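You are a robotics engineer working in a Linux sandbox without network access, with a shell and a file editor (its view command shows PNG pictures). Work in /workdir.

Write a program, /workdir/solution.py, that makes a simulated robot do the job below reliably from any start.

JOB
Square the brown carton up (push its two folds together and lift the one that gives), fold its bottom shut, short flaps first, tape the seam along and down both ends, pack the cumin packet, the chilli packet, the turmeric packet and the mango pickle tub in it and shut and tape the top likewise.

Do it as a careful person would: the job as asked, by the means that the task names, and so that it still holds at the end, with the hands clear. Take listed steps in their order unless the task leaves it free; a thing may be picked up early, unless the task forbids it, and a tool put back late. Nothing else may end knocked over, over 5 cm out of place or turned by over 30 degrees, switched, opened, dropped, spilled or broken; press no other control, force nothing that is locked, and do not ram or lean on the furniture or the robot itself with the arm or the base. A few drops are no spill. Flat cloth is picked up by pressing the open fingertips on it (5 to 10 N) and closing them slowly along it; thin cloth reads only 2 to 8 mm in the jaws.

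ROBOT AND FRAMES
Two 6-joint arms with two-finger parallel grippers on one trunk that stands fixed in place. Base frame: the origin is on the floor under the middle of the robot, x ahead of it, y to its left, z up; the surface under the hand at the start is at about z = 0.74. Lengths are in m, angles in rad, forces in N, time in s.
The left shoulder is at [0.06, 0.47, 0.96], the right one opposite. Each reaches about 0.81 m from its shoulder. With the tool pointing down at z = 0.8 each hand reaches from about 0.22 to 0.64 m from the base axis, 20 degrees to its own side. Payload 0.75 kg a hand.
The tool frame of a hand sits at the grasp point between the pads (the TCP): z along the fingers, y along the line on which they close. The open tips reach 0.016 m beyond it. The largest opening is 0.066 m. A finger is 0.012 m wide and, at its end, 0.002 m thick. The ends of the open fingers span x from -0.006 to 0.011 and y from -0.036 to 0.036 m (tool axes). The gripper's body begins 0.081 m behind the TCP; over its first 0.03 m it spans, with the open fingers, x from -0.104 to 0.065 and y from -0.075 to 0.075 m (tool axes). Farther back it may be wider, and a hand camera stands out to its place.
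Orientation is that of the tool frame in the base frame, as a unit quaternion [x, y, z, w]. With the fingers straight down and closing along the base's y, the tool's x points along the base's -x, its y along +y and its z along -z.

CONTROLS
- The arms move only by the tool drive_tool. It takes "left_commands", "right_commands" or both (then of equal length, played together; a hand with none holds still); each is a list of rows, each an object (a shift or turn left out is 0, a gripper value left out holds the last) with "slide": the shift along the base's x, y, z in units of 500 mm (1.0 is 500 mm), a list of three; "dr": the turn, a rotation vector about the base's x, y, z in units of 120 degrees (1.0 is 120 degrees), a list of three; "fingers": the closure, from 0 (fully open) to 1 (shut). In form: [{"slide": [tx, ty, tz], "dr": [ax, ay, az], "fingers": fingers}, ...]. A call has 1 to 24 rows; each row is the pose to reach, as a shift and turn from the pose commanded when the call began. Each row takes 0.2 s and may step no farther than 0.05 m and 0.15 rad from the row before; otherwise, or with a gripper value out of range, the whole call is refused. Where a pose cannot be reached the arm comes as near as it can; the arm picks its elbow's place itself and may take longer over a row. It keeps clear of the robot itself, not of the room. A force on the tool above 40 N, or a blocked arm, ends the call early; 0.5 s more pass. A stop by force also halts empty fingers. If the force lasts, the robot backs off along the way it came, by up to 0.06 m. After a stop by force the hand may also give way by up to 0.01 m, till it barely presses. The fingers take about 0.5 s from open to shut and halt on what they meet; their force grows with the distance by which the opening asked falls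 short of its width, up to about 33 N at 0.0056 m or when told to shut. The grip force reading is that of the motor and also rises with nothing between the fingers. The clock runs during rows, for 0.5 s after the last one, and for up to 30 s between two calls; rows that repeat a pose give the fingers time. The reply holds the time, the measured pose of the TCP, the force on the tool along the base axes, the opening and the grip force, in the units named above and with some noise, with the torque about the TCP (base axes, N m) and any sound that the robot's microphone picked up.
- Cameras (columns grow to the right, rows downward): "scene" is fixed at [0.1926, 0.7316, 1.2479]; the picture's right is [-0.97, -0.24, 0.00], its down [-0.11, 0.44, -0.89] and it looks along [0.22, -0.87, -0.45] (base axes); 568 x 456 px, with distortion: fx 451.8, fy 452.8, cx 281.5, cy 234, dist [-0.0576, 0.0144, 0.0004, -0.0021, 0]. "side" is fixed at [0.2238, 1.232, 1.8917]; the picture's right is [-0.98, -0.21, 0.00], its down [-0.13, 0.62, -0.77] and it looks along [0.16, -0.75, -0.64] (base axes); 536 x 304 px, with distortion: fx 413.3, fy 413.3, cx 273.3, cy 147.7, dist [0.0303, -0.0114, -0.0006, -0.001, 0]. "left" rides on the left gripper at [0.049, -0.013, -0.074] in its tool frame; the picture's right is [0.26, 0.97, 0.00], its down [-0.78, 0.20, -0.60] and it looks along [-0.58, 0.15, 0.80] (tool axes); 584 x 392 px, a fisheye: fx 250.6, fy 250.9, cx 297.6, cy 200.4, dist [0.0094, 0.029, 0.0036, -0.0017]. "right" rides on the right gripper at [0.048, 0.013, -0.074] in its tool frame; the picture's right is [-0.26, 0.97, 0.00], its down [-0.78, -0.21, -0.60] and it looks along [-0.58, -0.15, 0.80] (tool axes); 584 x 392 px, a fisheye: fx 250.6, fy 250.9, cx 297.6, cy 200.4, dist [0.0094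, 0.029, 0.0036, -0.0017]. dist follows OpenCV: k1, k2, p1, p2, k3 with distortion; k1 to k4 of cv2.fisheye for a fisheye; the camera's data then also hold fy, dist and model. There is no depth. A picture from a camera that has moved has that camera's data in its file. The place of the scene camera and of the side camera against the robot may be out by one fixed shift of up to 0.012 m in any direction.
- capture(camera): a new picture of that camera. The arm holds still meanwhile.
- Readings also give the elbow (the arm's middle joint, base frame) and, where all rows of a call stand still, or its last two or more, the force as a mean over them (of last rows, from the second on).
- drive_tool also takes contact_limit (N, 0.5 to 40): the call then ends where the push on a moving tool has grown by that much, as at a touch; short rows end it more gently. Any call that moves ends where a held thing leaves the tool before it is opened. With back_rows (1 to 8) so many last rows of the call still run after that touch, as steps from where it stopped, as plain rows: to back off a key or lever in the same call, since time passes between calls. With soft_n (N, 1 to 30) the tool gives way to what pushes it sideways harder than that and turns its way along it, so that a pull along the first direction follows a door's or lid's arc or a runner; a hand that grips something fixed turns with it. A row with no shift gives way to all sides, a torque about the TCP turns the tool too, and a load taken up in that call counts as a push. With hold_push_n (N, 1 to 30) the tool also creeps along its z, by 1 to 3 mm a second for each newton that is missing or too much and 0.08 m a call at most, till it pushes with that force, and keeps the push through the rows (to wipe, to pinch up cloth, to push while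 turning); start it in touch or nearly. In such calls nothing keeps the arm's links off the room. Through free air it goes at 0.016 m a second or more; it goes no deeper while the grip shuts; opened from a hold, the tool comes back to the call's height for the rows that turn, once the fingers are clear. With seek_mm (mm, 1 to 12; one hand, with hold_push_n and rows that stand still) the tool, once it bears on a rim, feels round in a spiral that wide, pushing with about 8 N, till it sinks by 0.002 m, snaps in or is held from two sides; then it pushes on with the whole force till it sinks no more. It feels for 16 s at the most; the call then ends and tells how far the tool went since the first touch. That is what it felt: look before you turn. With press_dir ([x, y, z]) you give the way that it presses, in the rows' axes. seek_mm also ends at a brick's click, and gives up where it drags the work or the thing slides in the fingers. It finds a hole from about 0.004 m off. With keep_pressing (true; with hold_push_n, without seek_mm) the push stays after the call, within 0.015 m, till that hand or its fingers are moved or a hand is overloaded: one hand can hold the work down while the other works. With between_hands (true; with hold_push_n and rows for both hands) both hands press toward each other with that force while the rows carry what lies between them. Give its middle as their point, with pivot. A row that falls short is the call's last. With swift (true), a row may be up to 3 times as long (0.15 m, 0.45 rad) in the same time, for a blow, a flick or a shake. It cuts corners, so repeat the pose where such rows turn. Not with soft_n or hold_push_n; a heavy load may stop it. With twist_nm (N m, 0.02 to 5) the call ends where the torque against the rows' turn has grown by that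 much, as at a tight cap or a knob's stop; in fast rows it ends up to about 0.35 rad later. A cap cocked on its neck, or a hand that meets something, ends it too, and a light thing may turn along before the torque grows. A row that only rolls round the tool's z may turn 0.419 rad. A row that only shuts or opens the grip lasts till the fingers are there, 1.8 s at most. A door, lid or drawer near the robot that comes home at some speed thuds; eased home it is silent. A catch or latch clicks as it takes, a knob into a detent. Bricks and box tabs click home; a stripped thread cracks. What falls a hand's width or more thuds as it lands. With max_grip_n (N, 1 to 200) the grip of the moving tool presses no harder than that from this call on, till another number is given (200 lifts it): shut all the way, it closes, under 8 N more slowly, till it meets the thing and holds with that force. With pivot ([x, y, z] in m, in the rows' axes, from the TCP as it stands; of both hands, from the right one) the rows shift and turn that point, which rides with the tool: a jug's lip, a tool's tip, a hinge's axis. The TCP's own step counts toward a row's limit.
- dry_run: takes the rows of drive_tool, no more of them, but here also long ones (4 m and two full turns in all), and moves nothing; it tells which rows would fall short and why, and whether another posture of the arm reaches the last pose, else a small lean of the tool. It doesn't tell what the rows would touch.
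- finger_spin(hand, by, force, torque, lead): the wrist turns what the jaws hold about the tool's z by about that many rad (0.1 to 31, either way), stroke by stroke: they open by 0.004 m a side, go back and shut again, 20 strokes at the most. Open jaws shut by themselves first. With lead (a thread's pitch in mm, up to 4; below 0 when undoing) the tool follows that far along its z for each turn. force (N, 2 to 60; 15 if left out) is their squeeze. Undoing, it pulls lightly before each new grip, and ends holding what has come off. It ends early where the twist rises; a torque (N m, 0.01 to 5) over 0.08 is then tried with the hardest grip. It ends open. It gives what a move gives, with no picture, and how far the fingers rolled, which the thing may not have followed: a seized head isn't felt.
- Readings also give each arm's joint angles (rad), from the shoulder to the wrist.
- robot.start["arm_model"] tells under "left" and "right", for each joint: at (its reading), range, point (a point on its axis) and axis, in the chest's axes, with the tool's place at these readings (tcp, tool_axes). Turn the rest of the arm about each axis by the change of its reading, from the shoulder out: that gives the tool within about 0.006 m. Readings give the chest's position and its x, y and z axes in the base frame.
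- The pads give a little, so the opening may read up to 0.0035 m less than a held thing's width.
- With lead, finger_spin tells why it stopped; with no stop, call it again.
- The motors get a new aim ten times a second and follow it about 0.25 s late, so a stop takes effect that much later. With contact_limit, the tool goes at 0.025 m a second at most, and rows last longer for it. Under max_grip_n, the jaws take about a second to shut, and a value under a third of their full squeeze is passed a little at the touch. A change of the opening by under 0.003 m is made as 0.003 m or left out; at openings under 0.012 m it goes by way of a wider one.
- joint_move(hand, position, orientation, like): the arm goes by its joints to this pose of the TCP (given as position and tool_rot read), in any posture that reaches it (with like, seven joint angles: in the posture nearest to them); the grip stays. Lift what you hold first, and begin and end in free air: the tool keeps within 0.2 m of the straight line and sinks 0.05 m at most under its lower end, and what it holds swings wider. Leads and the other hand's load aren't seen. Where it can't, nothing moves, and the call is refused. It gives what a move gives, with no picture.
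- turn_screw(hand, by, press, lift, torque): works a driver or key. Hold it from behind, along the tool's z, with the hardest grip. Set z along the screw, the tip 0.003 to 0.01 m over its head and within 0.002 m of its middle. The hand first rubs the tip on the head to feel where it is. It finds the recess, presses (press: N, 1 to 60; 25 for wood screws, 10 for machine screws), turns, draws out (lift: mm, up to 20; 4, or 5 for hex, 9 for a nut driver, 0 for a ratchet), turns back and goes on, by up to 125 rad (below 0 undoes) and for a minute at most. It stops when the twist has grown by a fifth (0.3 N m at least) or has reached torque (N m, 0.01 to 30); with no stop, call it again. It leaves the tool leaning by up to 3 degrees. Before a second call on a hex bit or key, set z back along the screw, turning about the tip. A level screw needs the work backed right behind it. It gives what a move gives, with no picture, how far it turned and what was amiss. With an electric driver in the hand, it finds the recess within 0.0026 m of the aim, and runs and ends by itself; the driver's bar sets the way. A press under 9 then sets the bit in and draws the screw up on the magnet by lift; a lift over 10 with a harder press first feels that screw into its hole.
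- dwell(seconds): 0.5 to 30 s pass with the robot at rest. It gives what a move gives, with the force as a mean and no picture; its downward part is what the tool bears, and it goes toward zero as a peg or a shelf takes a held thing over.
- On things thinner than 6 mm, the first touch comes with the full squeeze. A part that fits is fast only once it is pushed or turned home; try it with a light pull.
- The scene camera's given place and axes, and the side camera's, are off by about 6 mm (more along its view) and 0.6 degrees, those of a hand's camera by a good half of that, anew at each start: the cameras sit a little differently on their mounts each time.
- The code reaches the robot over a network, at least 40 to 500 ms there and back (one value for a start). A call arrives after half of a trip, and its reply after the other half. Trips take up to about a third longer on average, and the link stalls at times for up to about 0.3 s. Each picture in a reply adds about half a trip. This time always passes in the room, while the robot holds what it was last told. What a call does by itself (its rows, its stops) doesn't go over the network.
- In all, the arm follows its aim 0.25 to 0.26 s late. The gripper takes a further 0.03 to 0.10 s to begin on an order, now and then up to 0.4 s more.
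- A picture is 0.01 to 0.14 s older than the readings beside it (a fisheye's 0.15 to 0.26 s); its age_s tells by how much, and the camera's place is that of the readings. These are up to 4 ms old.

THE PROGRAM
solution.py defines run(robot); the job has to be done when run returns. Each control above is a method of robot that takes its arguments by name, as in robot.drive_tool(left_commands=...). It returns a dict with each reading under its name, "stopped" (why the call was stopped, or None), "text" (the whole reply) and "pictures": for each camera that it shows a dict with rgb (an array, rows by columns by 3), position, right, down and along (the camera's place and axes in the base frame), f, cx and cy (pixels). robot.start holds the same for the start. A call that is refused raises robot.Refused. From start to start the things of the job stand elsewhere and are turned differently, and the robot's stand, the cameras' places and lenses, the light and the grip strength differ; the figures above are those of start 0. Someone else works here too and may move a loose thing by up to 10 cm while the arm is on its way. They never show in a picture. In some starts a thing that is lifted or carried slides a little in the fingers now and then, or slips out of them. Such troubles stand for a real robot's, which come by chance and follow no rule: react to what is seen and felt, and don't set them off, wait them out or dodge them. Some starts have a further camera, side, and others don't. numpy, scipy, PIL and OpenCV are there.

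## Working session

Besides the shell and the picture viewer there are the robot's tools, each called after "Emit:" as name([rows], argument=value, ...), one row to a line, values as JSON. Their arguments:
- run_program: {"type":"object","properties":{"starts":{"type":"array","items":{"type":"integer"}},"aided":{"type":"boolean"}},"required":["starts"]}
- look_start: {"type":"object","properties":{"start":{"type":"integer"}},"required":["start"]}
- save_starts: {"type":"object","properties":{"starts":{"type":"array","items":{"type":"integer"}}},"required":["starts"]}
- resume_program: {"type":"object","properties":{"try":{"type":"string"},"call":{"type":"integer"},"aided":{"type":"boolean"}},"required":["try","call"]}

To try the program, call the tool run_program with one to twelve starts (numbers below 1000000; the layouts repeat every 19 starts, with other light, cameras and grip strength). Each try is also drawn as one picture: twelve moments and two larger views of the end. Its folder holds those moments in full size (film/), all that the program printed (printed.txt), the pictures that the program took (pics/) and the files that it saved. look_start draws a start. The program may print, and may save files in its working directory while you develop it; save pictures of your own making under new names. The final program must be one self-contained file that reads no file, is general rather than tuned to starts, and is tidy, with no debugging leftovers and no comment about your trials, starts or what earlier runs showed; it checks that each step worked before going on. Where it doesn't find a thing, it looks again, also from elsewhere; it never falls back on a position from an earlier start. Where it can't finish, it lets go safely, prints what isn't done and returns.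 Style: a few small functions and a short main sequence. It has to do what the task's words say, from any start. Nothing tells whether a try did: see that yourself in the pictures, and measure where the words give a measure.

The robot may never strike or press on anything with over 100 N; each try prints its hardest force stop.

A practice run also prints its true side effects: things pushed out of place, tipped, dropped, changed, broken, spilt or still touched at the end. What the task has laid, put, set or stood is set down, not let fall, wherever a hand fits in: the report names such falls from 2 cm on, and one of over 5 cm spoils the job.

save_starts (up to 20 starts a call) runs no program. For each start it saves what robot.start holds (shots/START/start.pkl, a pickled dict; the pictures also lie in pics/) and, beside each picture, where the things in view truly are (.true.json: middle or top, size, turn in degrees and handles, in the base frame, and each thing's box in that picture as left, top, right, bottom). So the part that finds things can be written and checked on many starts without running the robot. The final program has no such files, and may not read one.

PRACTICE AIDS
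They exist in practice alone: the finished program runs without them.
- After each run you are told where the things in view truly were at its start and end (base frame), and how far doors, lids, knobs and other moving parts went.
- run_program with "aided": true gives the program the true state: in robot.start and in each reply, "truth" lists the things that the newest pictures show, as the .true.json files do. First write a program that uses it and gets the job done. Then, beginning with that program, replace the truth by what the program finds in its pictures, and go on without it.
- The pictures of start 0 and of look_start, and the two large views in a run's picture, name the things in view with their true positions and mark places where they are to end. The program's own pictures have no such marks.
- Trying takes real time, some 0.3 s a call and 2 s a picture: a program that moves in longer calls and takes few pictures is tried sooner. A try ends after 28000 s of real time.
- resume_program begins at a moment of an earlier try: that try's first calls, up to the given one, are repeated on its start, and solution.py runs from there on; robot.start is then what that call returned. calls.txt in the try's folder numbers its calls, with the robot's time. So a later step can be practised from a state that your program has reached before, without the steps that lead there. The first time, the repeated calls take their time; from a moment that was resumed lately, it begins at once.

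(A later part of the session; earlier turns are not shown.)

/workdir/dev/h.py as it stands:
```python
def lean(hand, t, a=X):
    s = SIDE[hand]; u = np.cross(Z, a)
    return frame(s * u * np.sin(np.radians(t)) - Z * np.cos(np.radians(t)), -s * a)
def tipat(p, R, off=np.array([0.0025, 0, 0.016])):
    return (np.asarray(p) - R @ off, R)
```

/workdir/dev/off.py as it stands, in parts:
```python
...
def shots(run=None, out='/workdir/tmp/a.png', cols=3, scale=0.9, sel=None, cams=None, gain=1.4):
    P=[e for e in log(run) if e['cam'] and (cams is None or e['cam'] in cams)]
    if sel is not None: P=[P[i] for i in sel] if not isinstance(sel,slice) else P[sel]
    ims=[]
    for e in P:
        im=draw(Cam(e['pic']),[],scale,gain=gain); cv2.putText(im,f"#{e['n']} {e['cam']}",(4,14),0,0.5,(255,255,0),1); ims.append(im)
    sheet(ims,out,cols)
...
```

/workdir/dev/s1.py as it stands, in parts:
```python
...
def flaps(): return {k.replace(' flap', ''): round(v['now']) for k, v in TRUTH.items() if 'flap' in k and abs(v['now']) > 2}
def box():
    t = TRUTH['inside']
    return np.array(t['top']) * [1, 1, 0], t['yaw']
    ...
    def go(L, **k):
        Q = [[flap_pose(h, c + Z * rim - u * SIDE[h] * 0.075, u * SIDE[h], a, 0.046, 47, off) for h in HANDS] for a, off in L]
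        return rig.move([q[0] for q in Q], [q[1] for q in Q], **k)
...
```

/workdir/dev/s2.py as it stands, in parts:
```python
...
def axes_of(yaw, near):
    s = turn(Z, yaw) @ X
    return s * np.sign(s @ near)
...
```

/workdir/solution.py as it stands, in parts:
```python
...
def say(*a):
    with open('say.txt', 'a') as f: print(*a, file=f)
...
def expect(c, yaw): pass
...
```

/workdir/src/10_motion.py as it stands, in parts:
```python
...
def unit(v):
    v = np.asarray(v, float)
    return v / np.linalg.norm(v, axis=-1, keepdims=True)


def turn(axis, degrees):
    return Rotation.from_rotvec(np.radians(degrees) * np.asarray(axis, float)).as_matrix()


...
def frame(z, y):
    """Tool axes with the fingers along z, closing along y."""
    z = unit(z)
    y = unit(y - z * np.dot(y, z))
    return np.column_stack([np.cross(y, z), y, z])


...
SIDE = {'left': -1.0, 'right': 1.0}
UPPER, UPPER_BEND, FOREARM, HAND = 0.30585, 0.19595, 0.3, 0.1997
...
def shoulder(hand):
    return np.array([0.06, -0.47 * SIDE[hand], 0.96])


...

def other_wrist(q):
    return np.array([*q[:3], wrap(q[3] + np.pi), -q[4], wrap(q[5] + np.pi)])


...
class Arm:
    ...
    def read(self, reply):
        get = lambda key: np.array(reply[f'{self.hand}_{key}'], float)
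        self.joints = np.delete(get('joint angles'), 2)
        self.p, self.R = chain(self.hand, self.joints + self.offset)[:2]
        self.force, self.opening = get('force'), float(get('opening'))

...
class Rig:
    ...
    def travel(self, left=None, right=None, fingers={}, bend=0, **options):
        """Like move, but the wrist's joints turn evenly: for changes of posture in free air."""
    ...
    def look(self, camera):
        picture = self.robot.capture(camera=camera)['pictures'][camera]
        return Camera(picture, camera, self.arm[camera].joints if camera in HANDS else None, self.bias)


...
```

View /workdir/tmp/a.png

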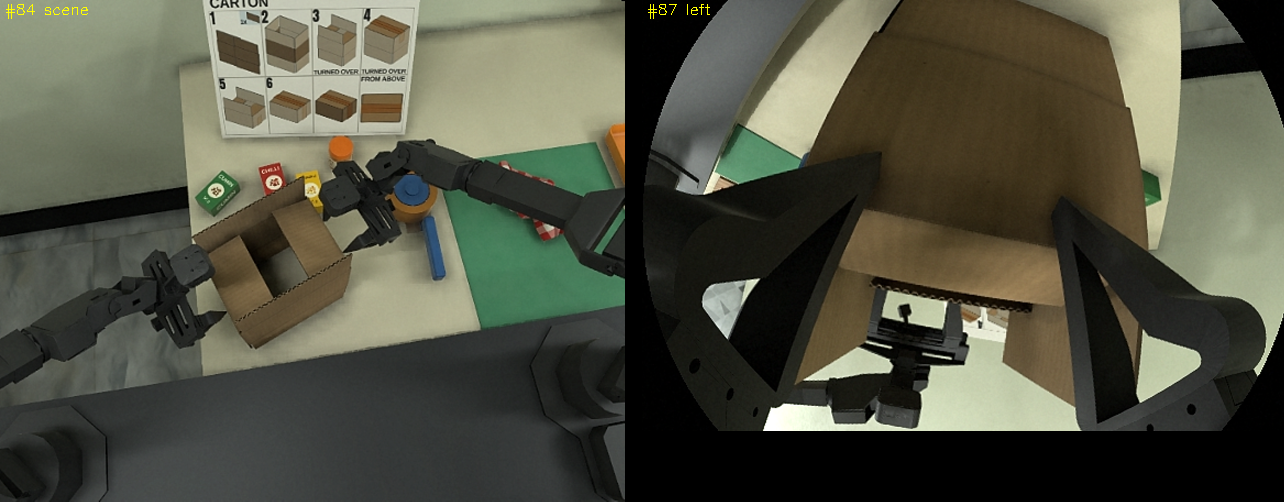

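```bash
cd /workdir; cat > dev/s6.py <<'EOF'
def swing(rig, rim, goal, start, end, depth=0.055):
    c, yaw = box(); start = yaw + 90 + 180 * np.round((start - yaw - 90) / 180)
    pose = lambda c, a, z: (c + turn(Z, a) @ X * 0.077 + Z * (rim + z), turn(Z, a - 90) @ frame(-Z, Y))
    rig.travel([pose(c, start, 0.115)], [([0.33, -0.27, 1.02], frame(-Z, Y))], fingers={'left': 0.2, 'right': 0})
    rig.go('left', pose(c, start, depth), step=0.015)
    rig.go('left', fingers=1, free=False)
    for U in (np.linspace(0.1, 0.5, 5), np.linspace(0.6, 1, 5)):
        rig.go('left', *[pose(c + (goal - c) * u, start + (end - start) * u, depth + 0.002) for u in U], free=False, step=0.015, spin=0.08); say('   ', box(), flaps())
    rig.go('left', fingers=0.3, free=False)
    rig.go('left', pose(goal, end, 0.12)); expect(goal, end + 90); say('   swung', goal, box(), flaps())
def thing(name):
    t = TRUTH[name]; return np.array(t['centre']), t['yaw']
def tl(name): t = TRUTH[name]; say('   ', name, t['centre'], t['yaw'], t['tilt'], t['n'] == NCALL[0], box(), flaps())
def leaning(a, L): return frame(a * np.sin(np.radians(L)) - Z * np.cos(np.radians(L)), np.cross(Z, a))
def pick(rig, name, hand, L, rho=0, psi=0):
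    c, yaw = thing(name); out = unit((c - shoulder(hand)) * [1, 1, 0]); tub = 'tub' in name
    a = out if tub else turn(Z, yaw) @ Y; a = a * np.sign(a @ out)
    rho = rho * np.sign(np.cross(a, -Z) @ out); b = turn(Z, psi * np.sign(np.cross(a, out)[2])) @ a
    R = turn(b, rho) @ leaning(b, L)
    tip = c * [1, 1, 0] + (a * 0.008 + Z * 0.786 if tub else a * 0.016 + Z * (0.762 - abs(rho) * 0.0002))
    p = tipat(tip, R)[0]; back = -R[:, 2]
    rig.travel(**{hand: [(p + back * 0.08 + Z * 0.17, R)]}, fingers={hand: 0})
    rig.go(hand, (p + back * 0.08 + Z * 0.02, R), (p + back * 0.04, R)); rig.look(hand)
    rig.go(hand, (p, R), step=0.012)
    rig.go(hand, fingers=1, free=False, max_grip_n=15); tl(name)
    rig.go(hand, (p + Z * 0.03, R), step=0.012); tl(name)
    rig.go(hand, (p + back * 0.08 + Z * 0.2, R)); tl(name); rig.look(hand)
def place(rig, name, hand, along, across, tipz, push=0):
    c, yaw = box(); s = axes_of(yaw, Y); t = np.cross(s, Z) * np.sign(across); R = leaning(t, 25)
    at = lambda s_, t_, z: tipat(c + s * s_ + t * t_ + Z * z, R)
    T = abs(across); mid = 0.016 if 'packet' in name else 0.02
    rig.travel(**{hand: [at(along * 0.5, mid, 1.0)]})
    rig.go(hand, at(along * 0.5, mid, 0.96)); tl(name)
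    rig.go(hand, at(along, mid, 0.915), at(along, T, 0.9), at(along, T, 0.84), free=False, step=0.015); tl(name)
    rig.go(hand, at(along, T, tipz + 0.01), free=False, step=0.015); tl(name)
    rig.go(hand, at(along, T, tipz), free=False, step=0.005); tl(name)
    rig.go(hand, fingers=0.05, free=False, max_grip_n=200); tl(name)
    if push:
        rig.go(hand, at(along, T, 0.805), free=False)
        rig.go(hand, at(-push * 0.012, T - 0.008, 0.805), fingers=1, free=False)
        rig.go(hand, at(-push * 0.012, T - 0.008, 0.774), free=False, step=0.01); tl(name)
        rig.go(hand, *[at(push * u, T - 0.008, 0.774) for u in np.linspace(-0.009, 0.015, 8)], fingers=(1, 0), free=False); tl(name)
        rig.go(hand, at(0, T - 0.008, 0.79), fingers=0.3, free=False)
    rig.go(hand, at(along * (not push), T - 0.005, 0.85), at(0, T - 0.005, 0.9), at(0, mid, 0.96), at(0, mid, 1.0), free=False); tl(name)
def park(rig, hand): rig.travel(**{hand: [([0.3, -SIDE[hand] * 0.3, 1.02], frame(-Z, Y))]})
EOF
cat > dev/e25.py <<'EOF'
def trial(rig):
    swing(rig, 0.843, np.array([0.29, 0.0, 0]), 90, 0)
    pick(rig, 'cumin packet', 'left', 25); place(rig, 'cumin packet', 'left', 0.02, 0.044, 0.771, 1)
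    pick(rig, 'chilli packet', 'left', 30, rho=12); place(rig, 'chilli packet', 'left', -0.02, 0.044, 0.771, -1); rig.look('left')
    park(rig, 'left')
    pick(rig, 'turmeric packet', 'right', 25, psi=15); place(rig, 'turmeric packet', 'right', 0, 0.046, 0.771)
    pick(rig, 'mango pickle tub', 'right', 25); place(rig, 'mango pickle tub', 'right', 0, -0.055, 0.7935); rig.look('right')
    park(rig, 'right'); rig.look('scene')
EOF
./mk.sh -r 041_start4 132 dev/h2.py dev/s1.py dev/s2.py dev/s3.py dev/s4.py dev/s5.py dev/s6.py dev/e25.py; python3 dev/fake.py 041_start4 132; tail -2 runs/041_start4/calls.txt
```

```text
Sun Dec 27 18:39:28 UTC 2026
#164 317s l m0.08 d0.06 [0.8, 1.1, 0.7, -0.4, 0.8, 1.1] <<<
#165 318s l m0.08 d0.00 [0.8, 1.1, 0.7, -0.4, 0.9, 1.1] <<<
#166 319s l m0.09 d0.02 [0.8, 1.1, 0.7, -0.4, 0.9, 1.1] <<<
olve(p, R, self.q) - self.q) / JOINT_STEP).max() / 1.5), 1, 8))
                                       ~~~~~~~~~~^^^^^^^^^^^^^^
  File "solution.py", line 181, in solve
    raise Failed(f'the {self.hand} hand cannot reach {np.round(p, 3)}')
Failed: the right hand cannot reach [ 0.584 -0.142  1.074]

end 373.90000000000026
132 265.8 s drive_tool
133 265.9 s capture
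```

```bash
cd /workdir; python3 - <<'EOF'
s=open('src/10_motion.py').read()
s=s.replace('''def other_wrist(q):''','''def in_reach(hand, p, R):
    """The pose, drawn level toward the shoulder as far as the arm needs."""
    w = p - HAND * R[:, 2] - shoulder(hand)
    return p - unit(w * [1, 1, 0]) * max(0, np.hypot(*w[:2]) - np.sqrt(0.585 ** 2 - w[2] ** 2)), R


def other_wrist(q):''')
open('src/10_motion.py','w').write(s)
s=open('dev/s6.py').read()
s=s.replace("[(p + back * 0.08 + Z * 0.17, R)]","[in_reach(hand, p + back * 0.08 + Z * 0.13, R)]").replace("rig.go(hand, (p + back * 0.08 + Z * 0.2, R))","rig.go(hand, in_reach(hand, p + back * 0.08 + Z * 0.17, R))")
open('dev/s6.py','w').write(s)
EOF
./mk.sh -r 041_start4 132 dev/h2.py dev/s1.py dev/s2.py dev/s3.py dev/s4.py dev/s5.py dev/s6.py dev/e25.py; python3 dev/fake.py 041_start4 132
```

```text
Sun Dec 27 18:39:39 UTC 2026
#164 316s l m0.08 d0.06 [0.8, 1.1, 0.7, -0.4, 0.8, 1.1] <<<
#165 317s l m0.08 d0.00 [0.8, 1.1, 0.7, -0.4, 0.9, 1.1] <<<
#166 319s l m0.09 d0.02 [0.8, 1.1, 0.7, -0.4, 0.9, 1.1] <<<
#207 381s r m0.09 d0.14 [1.0, 0.9, 0.4, 0.4, 2.1, -2.0] <<<
f.solve(p, R, self.q) - self.q) / JOINT_STEP).max() / 1.5), 1, 8))
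                                       ~~~~~~~~~~^^^^^^^^^^^^^^
  File "solution.py", line 187, in solve
    raise Failed(f'the {self.hand} hand cannot reach {np.round(p, 3)}')
Failed: the right hand cannot reach [0.274 0.    1.016]

end 388.3
```

```bash
cd /workdir; python3 - <<'EOF'
s=open('dev/s6.py').read()
s=s.replace("at = lambda s_, t_, z: tipat(c + s * s_ + t * t_ + Z * z, R)","at = lambda s_, t_, z: tipat(c + s * s_ + t * t_ + Z * z, leaning(t, np.interp(z, [0.9, 0.96], [25, 25 if across > 0 else 8])))")
s=s.replace("at(along * 0.5, mid, 1.0)","at(along * 0.5, mid, 0.99)").replace("at(0, mid, 1.0)","at(0, mid, 0.98)")
open('dev/s6.py','w').write(s)
EOF
./mk.sh -r 041_start4 132 dev/h2.py dev/s1.py dev/s2.py dev/s3.py dev/s4.py dev/s5.py dev/s6.py dev/e25.py; python3 dev/fake.py 041_start4 132
```

```text
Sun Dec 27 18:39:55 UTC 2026
#164 316s l m0.08 d0.06 [0.8, 1.1, 0.7, -0.4, 0.8, 1.1] <<<
#165 317s l m0.08 d0.00 [0.8, 1.1, 0.7, -0.4, 0.9, 1.1] <<<
#166 318s l m0.09 d0.02 [0.8, 1.1, 0.7, -0.4, 0.9, 1.1] <<<
end 398.99999999999983
```

Emit:
resume_program(try="041_start4", call=132, aided=true)

```text
start 4: the program ran to its end; ended at 402 s after 82 calls; force stops 5, the hardest at 53 N; side effects: parcel right is still touched; parcel cumin was dropped, not set down; cumin packet was let fall 9 cm into its place; chilli packet was let fall 5 cm into its place; picture: runs/046_start4/film.png
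truly, at the start (base frame, m): brown carton middle [0.324, 0.039, 0.742], turned -80.0 degrees; cumin packet middle [0.566, 0.149, 0.758], turned -139.0 degrees; brown carton inside top [0.28, 0.032, 0.818], turned -80.0 degrees; chilli packet middle [0.566, 0.027, 0.758], turned -84.0 degrees; turmeric packet middle [0.535, -0.048, 0.758], turned -87.0 degrees; mango pickle tub middle [0.61, -0.126, 0.774], turned 177.0 degrees; brown carton back wall middle [0.349, -0.108, 0.751], turned to 178.0 degrees (shut 90.0, open 0.0); brown carton back bottom flap middle [0.261, -0.123, 0.751], turned to 0.0 degrees (shut 90.0, open 0.0); brown carton back top flap middle [0.437, -0.093, 0.751], turned to 0.0 degrees (shut 90.0, open 0.0); brown carton front bottom flap middle [0.236, 0.024, 0.742], turned to 0.0 degrees (shut 90.0, open 0.0); brown carton left wall middle [0.319, 0.069, 0.748], turned to 2.0 degrees (shut 90.0, open 0.0); brown carton left bottom flap middle [0.235, 0.055, 0.748], turned to 0.0 degrees (shut 90.0, open 0.0); brown carton front top flap middle [0.411, 0.054, 0.742], turned to 0.0 degrees (shut 90.0, open 0.0); blue tape gun middle [0.453, -0.262, 0.769], turned -3.0 degrees; brown carton left top flap middle [0.402, 0.083, 0.748], turned to 0.0 degrees (shut 90.0, open 0.0)
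truly, at the end (base frame, m): brown carton middle [0.28, -0.112, 0.792], turned 169.0 degrees; cumin packet middle [0.235, -0.019, 0.765], turned -88.0 degrees; brown carton inside top [0.295, -0.037, 0.748], turned 169.0 degrees; chilli packet middle [0.283, -0.092, 0.771], turned 79.0 degrees; turmeric packet middle [0.502, -0.13, 0.758], turned -92.0 degrees; mango pickle tub middle [0.283, -0.082, 0.829], turned 46.0 degrees; brown carton front top flap middle [0.279, -0.117, 0.881], turned to -7.0 degrees (shut 90.0, open 0.0); brown carton back top flap middle [0.303, 0.035, 0.881], turned to 7.0 degrees (shut 90.0, open 0.0); brown carton left top flap middle [0.396, -0.057, 0.877], turned to 0.0 degrees (shut 90.0, open 0.0); blue tape gun middle [0.468, -0.26, 0.769], turned 1.0 degrees; brown carton right top flap middle [0.186, -0.015, 0.877], turned to -1.3 degrees (shut 90.0, open 0.0); brown carton back wall middle [0.304, 0.04, 0.793], turned to 92.6 degrees (shut 90.0, open 0.0); brown carton left wall middle [0.397, -0.057, 0.793], turned to 87.4 degrees (shut 90.0, open 0.0); brown carton front bottom flap middle [0.287, -0.075, 0.742], turned to 89.9 degrees (shut 90.0, open 0.0); duster middle [0.433, -0.534, 0.76], its own corners [[0.391, -0.571, 0.744], [0.347, -0.514, 0.756], [0.522, -0.511, 0.744], [0.496, -0.57, 0.745]], 24% lying open; brown carton left bottom flap middle [0.359, -0.051, 0.746], turned to 89.7 degrees (shut 90.0, open 0.0)
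truly, parts that move: brown carton back wall turns from 90 (shut) to 0 (open) degrees: 178 at the start, 92.6 to 178 on the way, 92.6 at the end; brown carton back bottom flap turns from 90 (shut) to 0 (open) degrees: 0 at the start, 0 to 90.3 on the way, 89.9 at the end; brown carton back top flap turns from 90 (shut) to 0 (open) degrees: 0 at the start, -1.2 to 26.9 on the way, 7 at the end; brown carton front bottom flap turns from 90 (shut) to 0 (open) degrees: 0 at the start, 0 to 90.2 on the way, 89.9 at the end; brown carton left wall turns from 90 (shut) to 0 (open) degrees: 2 at the start, 2 to 87.4 on the way, 87.4 at the end; brown carton left bottom flap turns from 90 (shut) to 0 (open) degrees: 0 at the start, 0 to 90 on the way, 89.7 at the end; brown carton front top flap turns from 90 (shut) to 0 (open) degrees: 0 at the start, -20.6 to 0.4 on the way, -7 at the end; brown carton left top flap turns from 90 (shut) to 0 (open) degrees: 0 at the start, 0 to 0 on the way, 0 at the end
```

```bash
cd /workdir; sed -E "s/([LR]) \[[^]]*\]/\1/g; s/ C \[.*//; s/'[a-z]* bottom': [0-9]*,? ?//g; s/array//; s/, 0\. +\]/]/" runs/046*/say.txt | cut -c1-150 | awk '/^#/{printf "\n%s", $0; next}{printf " |%s", $0}' | sed 's/  */ /g; s/ packet//; s/ pickle tub//'; rm -f tmp/a.png; python3 -c "exec(open('dev/off.py').read()); shots(scale=0.72,cols=4)"
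```

```text
#133 269s L e[1,66,46] 70d F[-3,8,-0] o53 R e[-2,32,-8] 109d F[2,-3,-4] o66
#134 273s L e[1,-5,3] 1d F[-10,17,-1] o53
#135 273s L e[1,-1,-6] 1d F[6,-12,2] o0
#136 275s L e[-0,1,-5] 1d F[11,-20,0] o0 | (([ 0.266, -0.041, 0. ]), -78.0) {'front top': 3}
#137 277s L e[-0,1,-3] 1d F[11,-18,0] o0 | (([ 0.266, -0.041, 0. ]), -78.0) {'front top': 3}
#138 278s L e[-1,2,-4] 1d F[11,-19,-0] o46
#139 280s L e[1,-0,-0] 0d F[-4,4,0] o46 | swung [0.29 0. 0. ] (([ 0.266, -0.041, 0. ]), -78.0) {'front top': 3}
#140 282s L e[1,5,-2] 0d F[14,-8,1] o66
#141 284s L e[-2,-6,4] 0d F[-10,6,2] o66
#143 285s L e[-0,-0,-1] 0d F[-10,8,2] o66
#144 287s L e[1,-1,0] 1d F[-1,1,3] o48 | cumin [0.567, 0.15, 0.758] -139.0 0 True (([ 0.266, -0.041, 0. ]), -78.0) {'front top': 3}
#145 288s L e[-1,-1,-5] 1d F[2,-0,-7] o47 | cumin [0.564, 0.151, 0.783] -139.0 1 True (([ 0.266, -0.041, 0. ]), -78.0) {'front top': 3}
#146 290s L e[1,4,4] 1d F[-1,1,-5] o47 | cumin [0.545, 0.182, 1.005] -139.0 0 True (([ 0.266, -0.041, 0. ]), -78.0) {'front top': 3}
#148 294s L e[-0,-2,-3] 1d F[-3,17,-5] o47
#149 295s L e[1,1,-1] 1d F[4,-16,2] o47 | cumin [0.265, -0.026, 0.956] -77.0 1 True (([ 0.266, -0.041, 0. ]), -78.0) {}
#150 298s L e[4,1,4] 1d F[1,-3,9] o47 | cumin [0.291, -0.012, 0.845] -78.0 24 True (([ 0.266, -0.041, 0. ]), -78.0) {}
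#151 299s L e[2,-10,67] 4d F[0,-2,0] o47 | cumin [0.291, -0.023, 0.849] -79.0 23 True (([ 0.266, -0.041, 0. ]), -78.0) {'back top': 4, 'right top': -3, }
#152 302s L e[3,-8,78] 5d F[1,-5,2] o47 | cumin [0.292, -0.021, 0.851] -80.0 22 True (([ 0.266, -0.041, 0. ]), -78.0) {'right top': -3, }
#153 304s L e[0,4,1] 1d F[5,-14,-3] o63 | cumin [0.276, -0.023, 0.765] -108.0 0 True (([ 0.266, -0.041, 0. ]), -78.0) {}
#154 305s L e[1,-6,31] 3d F[-6,10,23] o63
#155 306s L e[-1,-3,27] 2d F[-5,13,18] o0
#156 307s L e[-1,-13,58] 5d F[-4,-0,38] o0 | cumin [0.279, -0.027, 0.765] -109.0 0 True (([ 0.266, -0.041, 0. ]), -78.0) {'back top': 27, 'right top': -3, 'front top': -21}
#157 309s L e[6,-32,64] 7d F[-3,12,0] o47 | cumin [0.278, -0.028, 0.765] -110.0 0 True (([ 0.266, -0.041, 0. ]), -78.0) {'back top': 10, 'right top': -2, 'front top': -8}
#158 310s L e[-1,-20,47] 7d F[-4,10,24] o46
#159 312s L e[-1,1,-5] 1d F[-2,11,-5] o46 | cumin [0.277, -0.026, 0.765] -110.0 0 True (([ 0.266, -0.041, 0. ]), -78.0) {'back top': 10, 'front top': -4}
#160 314s L e[0,7,4] 1d F[-12,12,-3] o66
#161 316s L e[-2,-5,-1] 0d F[-11,11,3] o66
#163 318s L e[1,-1,-0] 0d F[-14,14,3] o66
#164 320s L e[1,-1,2] 0d F[-14,14,4] o50 | chilli [0.565, 0.033, 0.758] -81.0 0 True (([ 0.266, -0.041, 0. ]), -78.0) {'back top': 10, 'front top': -4}
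#165 321s L e[1,-0,-3] 0d F[11,-12,-7] o50 | chilli [0.565, 0.034, 0.784] -81.0 1 True (([ 0.266, -0.041, 0. ]), -78.0) {'back top': 10, 'front top': -4}
#166 323s L e[0,-1,-2] 1d F[5,-5,-5] o50 | chilli [0.519, 0.048, 0.992] -81.0 0 True (([ 0.266, -0.041, 0. ]), -78.0) {'back top': 10, 'front top': -4}
#168 325s L e[-2,2,3] 1d F[-6,19,-6] o50
#169 326s L e[-1,-0,-2] 0d F[4,-18,3] o50 | chilli [0.265, -0.046, 0.957] -76.0 12 True (([ 0.266, -0.041, 0. ]), -78.0) {'back top': 10, 'front top': -4}
#170 329s L e[4,1,3] 0d F[-0,-4,6] o50 | chilli [0.299, -0.05, 0.841] -75.0 12 True (([ 0.266, -0.041, 0. ]), -78.0) {'back top': 10, 'front top': -4}
#171 331s L e[3,-23,54] 7d F[-1,-3,29] o50 | chilli [0.3, -0.076, 0.833] -76.0 5 True (([ 0.266, -0.041, 0. ]), -78.0) {'back top': 10, 'front top': -4}
#172 332s L e[3,-27,62] 8d F[-5,7,34] o50 | chilli [0.3, -0.08, 0.832] -76.0 4 True (([ 0.266, -0.041, 0. ]), -78.0) {'back top': 10, 'front top': -4}
#173 333s L e[4,-12,26] 4d F[-3,2,17] o63 | chilli [0.305, -0.105, 0.772] 78.0 94 True (([ 0.266, -0.041, 0. ]), -78.0) {'back top': 9, 'front top': -4}
#174 334s L e[3,2,-1] 1d F[2,-9,-6] o62
#175 335s L e[3,1,-1] 0d F[5,-15,-5] o0
#176 337s L e[6,-1,10] 1d F[1,-1,11] o0 | chilli [0.292, -0.09, 0.771] 66.0 90 True (([ 0.266, -0.041, 0. ]), -78.0) {'back top': 7, 'front top': -4}
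#177 339s L e[6,-1,11] 1d F[-3,16,7] o66 | chilli [0.296, -0.109, 0.771] 86.0 90 True (([ 0.266, -0.041, 0. ]), -78.0) {'back top': 7, 'front top': -4}
#178 340s L e[3,2,-3] 1d F[5,-18,-6] o46
#179 343s L e[3,0,2] 1d F[-5,18,-5] o46 | chilli [0.288, -0.09, 0.771] 88.0 90 True (([ 0.266, -0.041, 0. ]), -78.0) {'back top': 7, 'front top': -4}
#181 346s L e[1,-1,2] 1d F[5,-5,3] o46
#182 351s R e[2,-0,8] 0d F[-13,-13,-4] o66
#183 353s R e[-1,1,1] 0d F[-12,-11,2] o66
#185 354s R e[0,-1,-0] 0d F[-13,-12,3] o66
#186 356s R e[2,2,0] 0d F[1,3,2] o46 | turmeric [0.502, -0.13, 0.758] -92.0 0 True (([ 0.301, -0.035, 0. ]), 168.0) {'back top': 7, 'front top': -7}
#187 358s R e[1,0,-3] 1d F[5,6,-6] o3 | turmeric [0.502, -0.13, 0.758] -92.0 0 True (([ 0.301, -0.035, 0. ]), 168.0) {'back top': 7, 'front top': -7}
#188 360s R e[0,1,-1] 0d F[0,-0,-5] o0 | turmeric [0.502, -0.13, 0.758] -92.0 0 True (([ 0.301, -0.035, 0. ]), 168.0) {'back top': 7, 'front top': -7}
#190 362s R e[-2,-1,1] 1d F[7,10,2] o0
#191 363s R e[-3,1,2] 1d F[0,2,3] o0 | turmeric [0.502, -0.13, 0.758] -92.0 0 True (([ 0.301, -0.035, 0. ]), 168.0) {'back top': 7, 'front top': -7}
#192 366s R e[4,-1,-0] 1d F[0,1,4] o0 | turmeric [0.502, -0.13, 0.758] -92.0 0 True (([ 0.301, -0.035, 0. ]), 168.0) {'back top': 7, 'front top': -7}
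#193 367s R e[2,-2,0] 1d F[2,2,3] o0 | turmeric [0.502, -0.13, 0.758] -92.0 0 True (([ 0.301, -0.035, 0. ]), 168.0) {'back top': 7, 'front top': -7}
#194 368s R e[3,-1,2] 1d F[-3,-4,6] o0 | turmeric [0.502, -0.13, 0.758] -92.0 0 True (([ 0.301, -0.035, 0. ]), 168.0) {'back top': 7, 'front top': -7}
#195 370s R e[4,-1,1] 1d F[1,0,5] o62 | turmeric [0.502, -0.13, 0.758] -92.0 0 True (([ 0.292, -0.031, 0. ]), 171.0) {'back top': 7, 'front top': -7}
#196 372s R e[3,-1,-0] 1d F[-1,0,-5] o62 | turmeric [0.502, -0.13, 0.758] -92.0 0 True (([ 0.292, -0.031, 0. ]), 171.0) {'back top': 7, 'front top': -7}
#197 374s R e[4,-3,-0] 1d F[-17,-10,-6] o66
#198 376s R e[3,-2,1] 1d F[-15,-9,0] o66
#200 378s R e[-1,-1,1] 0d F[-15,-9,2] o66
#201 379s R e[0,1,0] 0d F[-16,-9,3] o52 | mango [0.612, -0.129, 0.774] 176.0 0 True (([ 0.292, -0.031, 0. ]), 171.0) {'back top': 7, 'front top': -7}
#202 380s R e[-2,-0,-9] 1d F[1,0,-8] o51 | mango [0.61, -0.13, 0.795] 177.0 0 True (([ 0.292, -0.031, 0. ]), 171.0) {'back top': 7, 'front top': -7}
#203 382s R e[1,2,3] 0d F[2,0,-7] o51 | mango [0.571, -0.152, 1.019] 176.0 0 True (([ 0.292, -0.031, 0. ]), 171.0) {'back top': 7, 'front top': -7}
#205 388s R e[-1,3,2] 1d F[-5,-10,-3] o51
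#206 388s R e[-3,0,-3] 0d F[2,2,2] o51 | mango [0.283, -0.046, 0.944] 44.0 17 True (([ 0.292, -0.031, 0. ]), 171.0) {'back top': 7, 'front top': -7}
#207 391s R e[1,-0,5] 1d F[1,3,4] o51 | mango [0.281, -0.084, 0.829] 45.0 2 True (([ 0.295, -0.037, 0. ]), 169.0) {'back top': 7, 'front top': -7}
#208 392s R e[3,4,19] 2d F[2,5,15] o51 | mango [0.283, -0.082, 0.828] 45.0 0 True (([ 0.295, -0.037, 0. ]), 169.0) {'back top': 7, 'front top': -7}
#209 394s R e[3,4,19] 2d F[3,4,18] o52 | mango [0.283, -0.081, 0.828] 46.0 1 True (([ 0.295, -0.037, 0. ]), 169.0) {'back top': 7, 'front top': -7}
#210 395s R e[1,-1,4] 1d F[1,3,4] o62 | mango [0.283, -0.082, 0.829] 46.0 0 True (([ 0.295, -0.037, 0. ]), 169.0) {'back top': 7, 'front top': -7}
#211 397s R e[2,-1,3] 1d F[-0,1,-4] o62 | mango [0.283, -0.082, 0.829] 46.0 0 True (([ 0.295, -0.037, 0. ]), 169.0) {'back top': 7, 'front top': -7}
#213 401s R e[2,0,6] 1d F[6,5,2] o62
```

View /workdir/tmp/a.png

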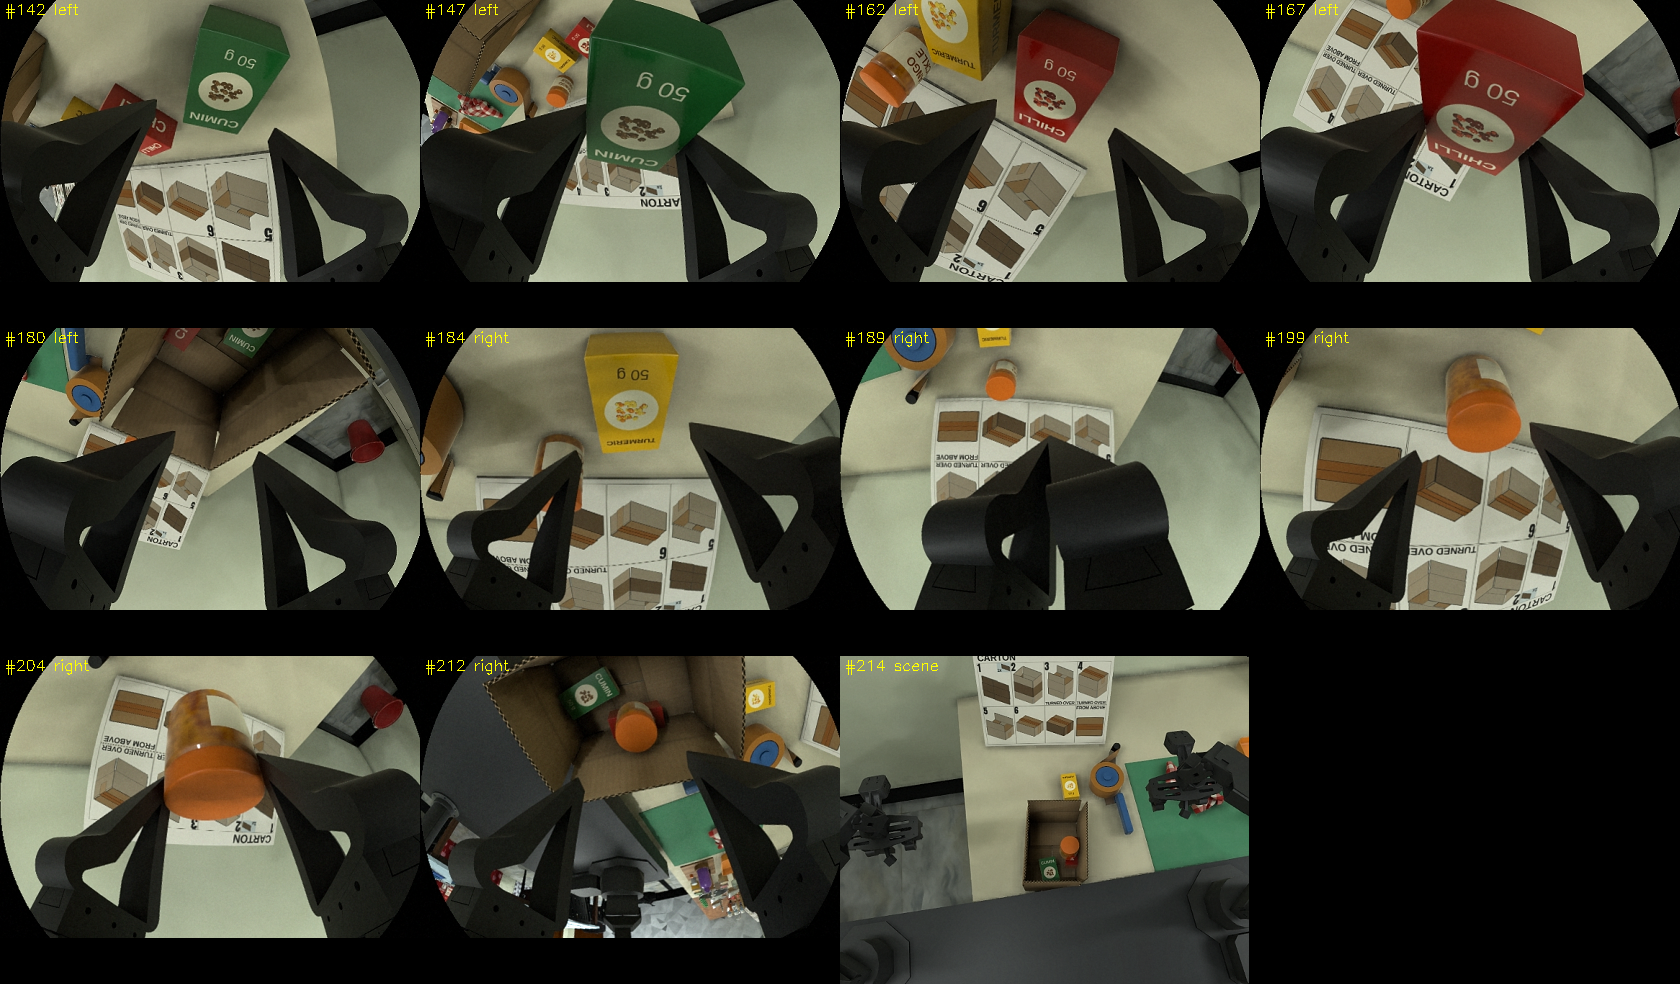

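```bash
cd /workdir; ls; ls dev src runs | head -150; cat mk.sh l.sh; wc -l src/*.py dev/s*.py dev/h*.py
```

```text
__pycache__
dev
l.sh
mk.sh
pics
runs
shots
solution.py
src
start0
tmp
v.sh
dev:
base0.py
cal.py
cal2.py
cal3.py
cam.py
dbg.py
e1.py
e10.py
e11.py
e12.py
e13.py
e14.py
e15.py
e16.py
e17.py
e18.py
e19.py
e2.py
e20.py
e21.py
e22.py
e23.py
e24.py
e25.py
e3.py
e4.py
e5.py
e6.py
e7.py
e8.py
e9.py
fake.py
fit_sag.py
geo.py
h.py
h2.py
kin.py
kp.py
mont.py
off.py
reach.py
rig.py
s1.py
s2.py
s3.py
s4.py
s5.py
s6.py

runs:
002_start1
003_start1
004_start1
005_start1
005_start2
005_start9
006_start1
007_start1
008_start1
009_start1
010_start1
011_start1
012_start1
013_start1
014_start1
014_start20
015_start1
015_start20
016_start1
016_start20
016_start3
016_start39
017_start1
017_start20
017_start3
017_start5
018_start1
018_start3
018_start5
019_start1
019_start2
019_start20
019_start4
020_start1
020_start4
021_start1
021_start4
022_start1
022_start4
023_start4
024_start4
025_start4
026_start4
027_start4
028_start4
029_start4
030_start4
031_start1
031_start4
031_start7
032_start4
033_start4
034_start4
035_start4
036_start4
037_start4
038_start4
039_start4
040_start4
041_start4
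042_start4
043_start4
044_start4
045_start4
046_start4

src:
10_motion.py
20_camera.py
30_carton.py
#!/bin/bash
# mk.sh [-r RUN CALL] files...
cd /workdir; RES=""
if [ "$1" = "-r" ]; then RES=$(python3 - "$2" "$3" <<'PY'
import sys,pickle,base64,glob
n=int(sys.argv[2]); L=pickle.load(open(f'runs/{sys.argv[1]}/log.pkl','rb'))
e=[e for e in L if e['n']<=n and 'state' in e][-1]
print(f"RESUME = ({n}, {base64.b64encode(pickle.dumps((e['state'],e['memo'],e['TRUTH'])))!r})")
PY
); shift 3; fi
{ cat src/[0-8]*.py dev/dbg.py dev/h.py "$@"; echo "$RES"; } > solution.py; python3 -m py_compile solution.py; date
#!/bin/bash
# l.sh [run] [n] : compact log
cd /workdir; date; for r in $(ls -d runs/${1:-$(ls runs | tail -1 | cut -c1-3)}*); do echo $r; cat $r/note.txt 2>/dev/null; [ "${2:-40}" != 0 ] && tail -n ${2:-40} $r/say.txt | sed -E 's/([LR]) \[[^]]*\]/\1/g; s/; the commanded pose is now the measured one//' | cut -c1-220; done; true
  328 src/10_motion.py
  178 src/20_camera.py
   27 src/30_carton.py
   96 dev/s1.py
  100 dev/s2.py
   28 dev/s3.py
   29 dev/s4.py
   51 dev/s5.py
   45 dev/s6.py
    5 dev/h.py
   34 dev/h2.py
  921 total
```

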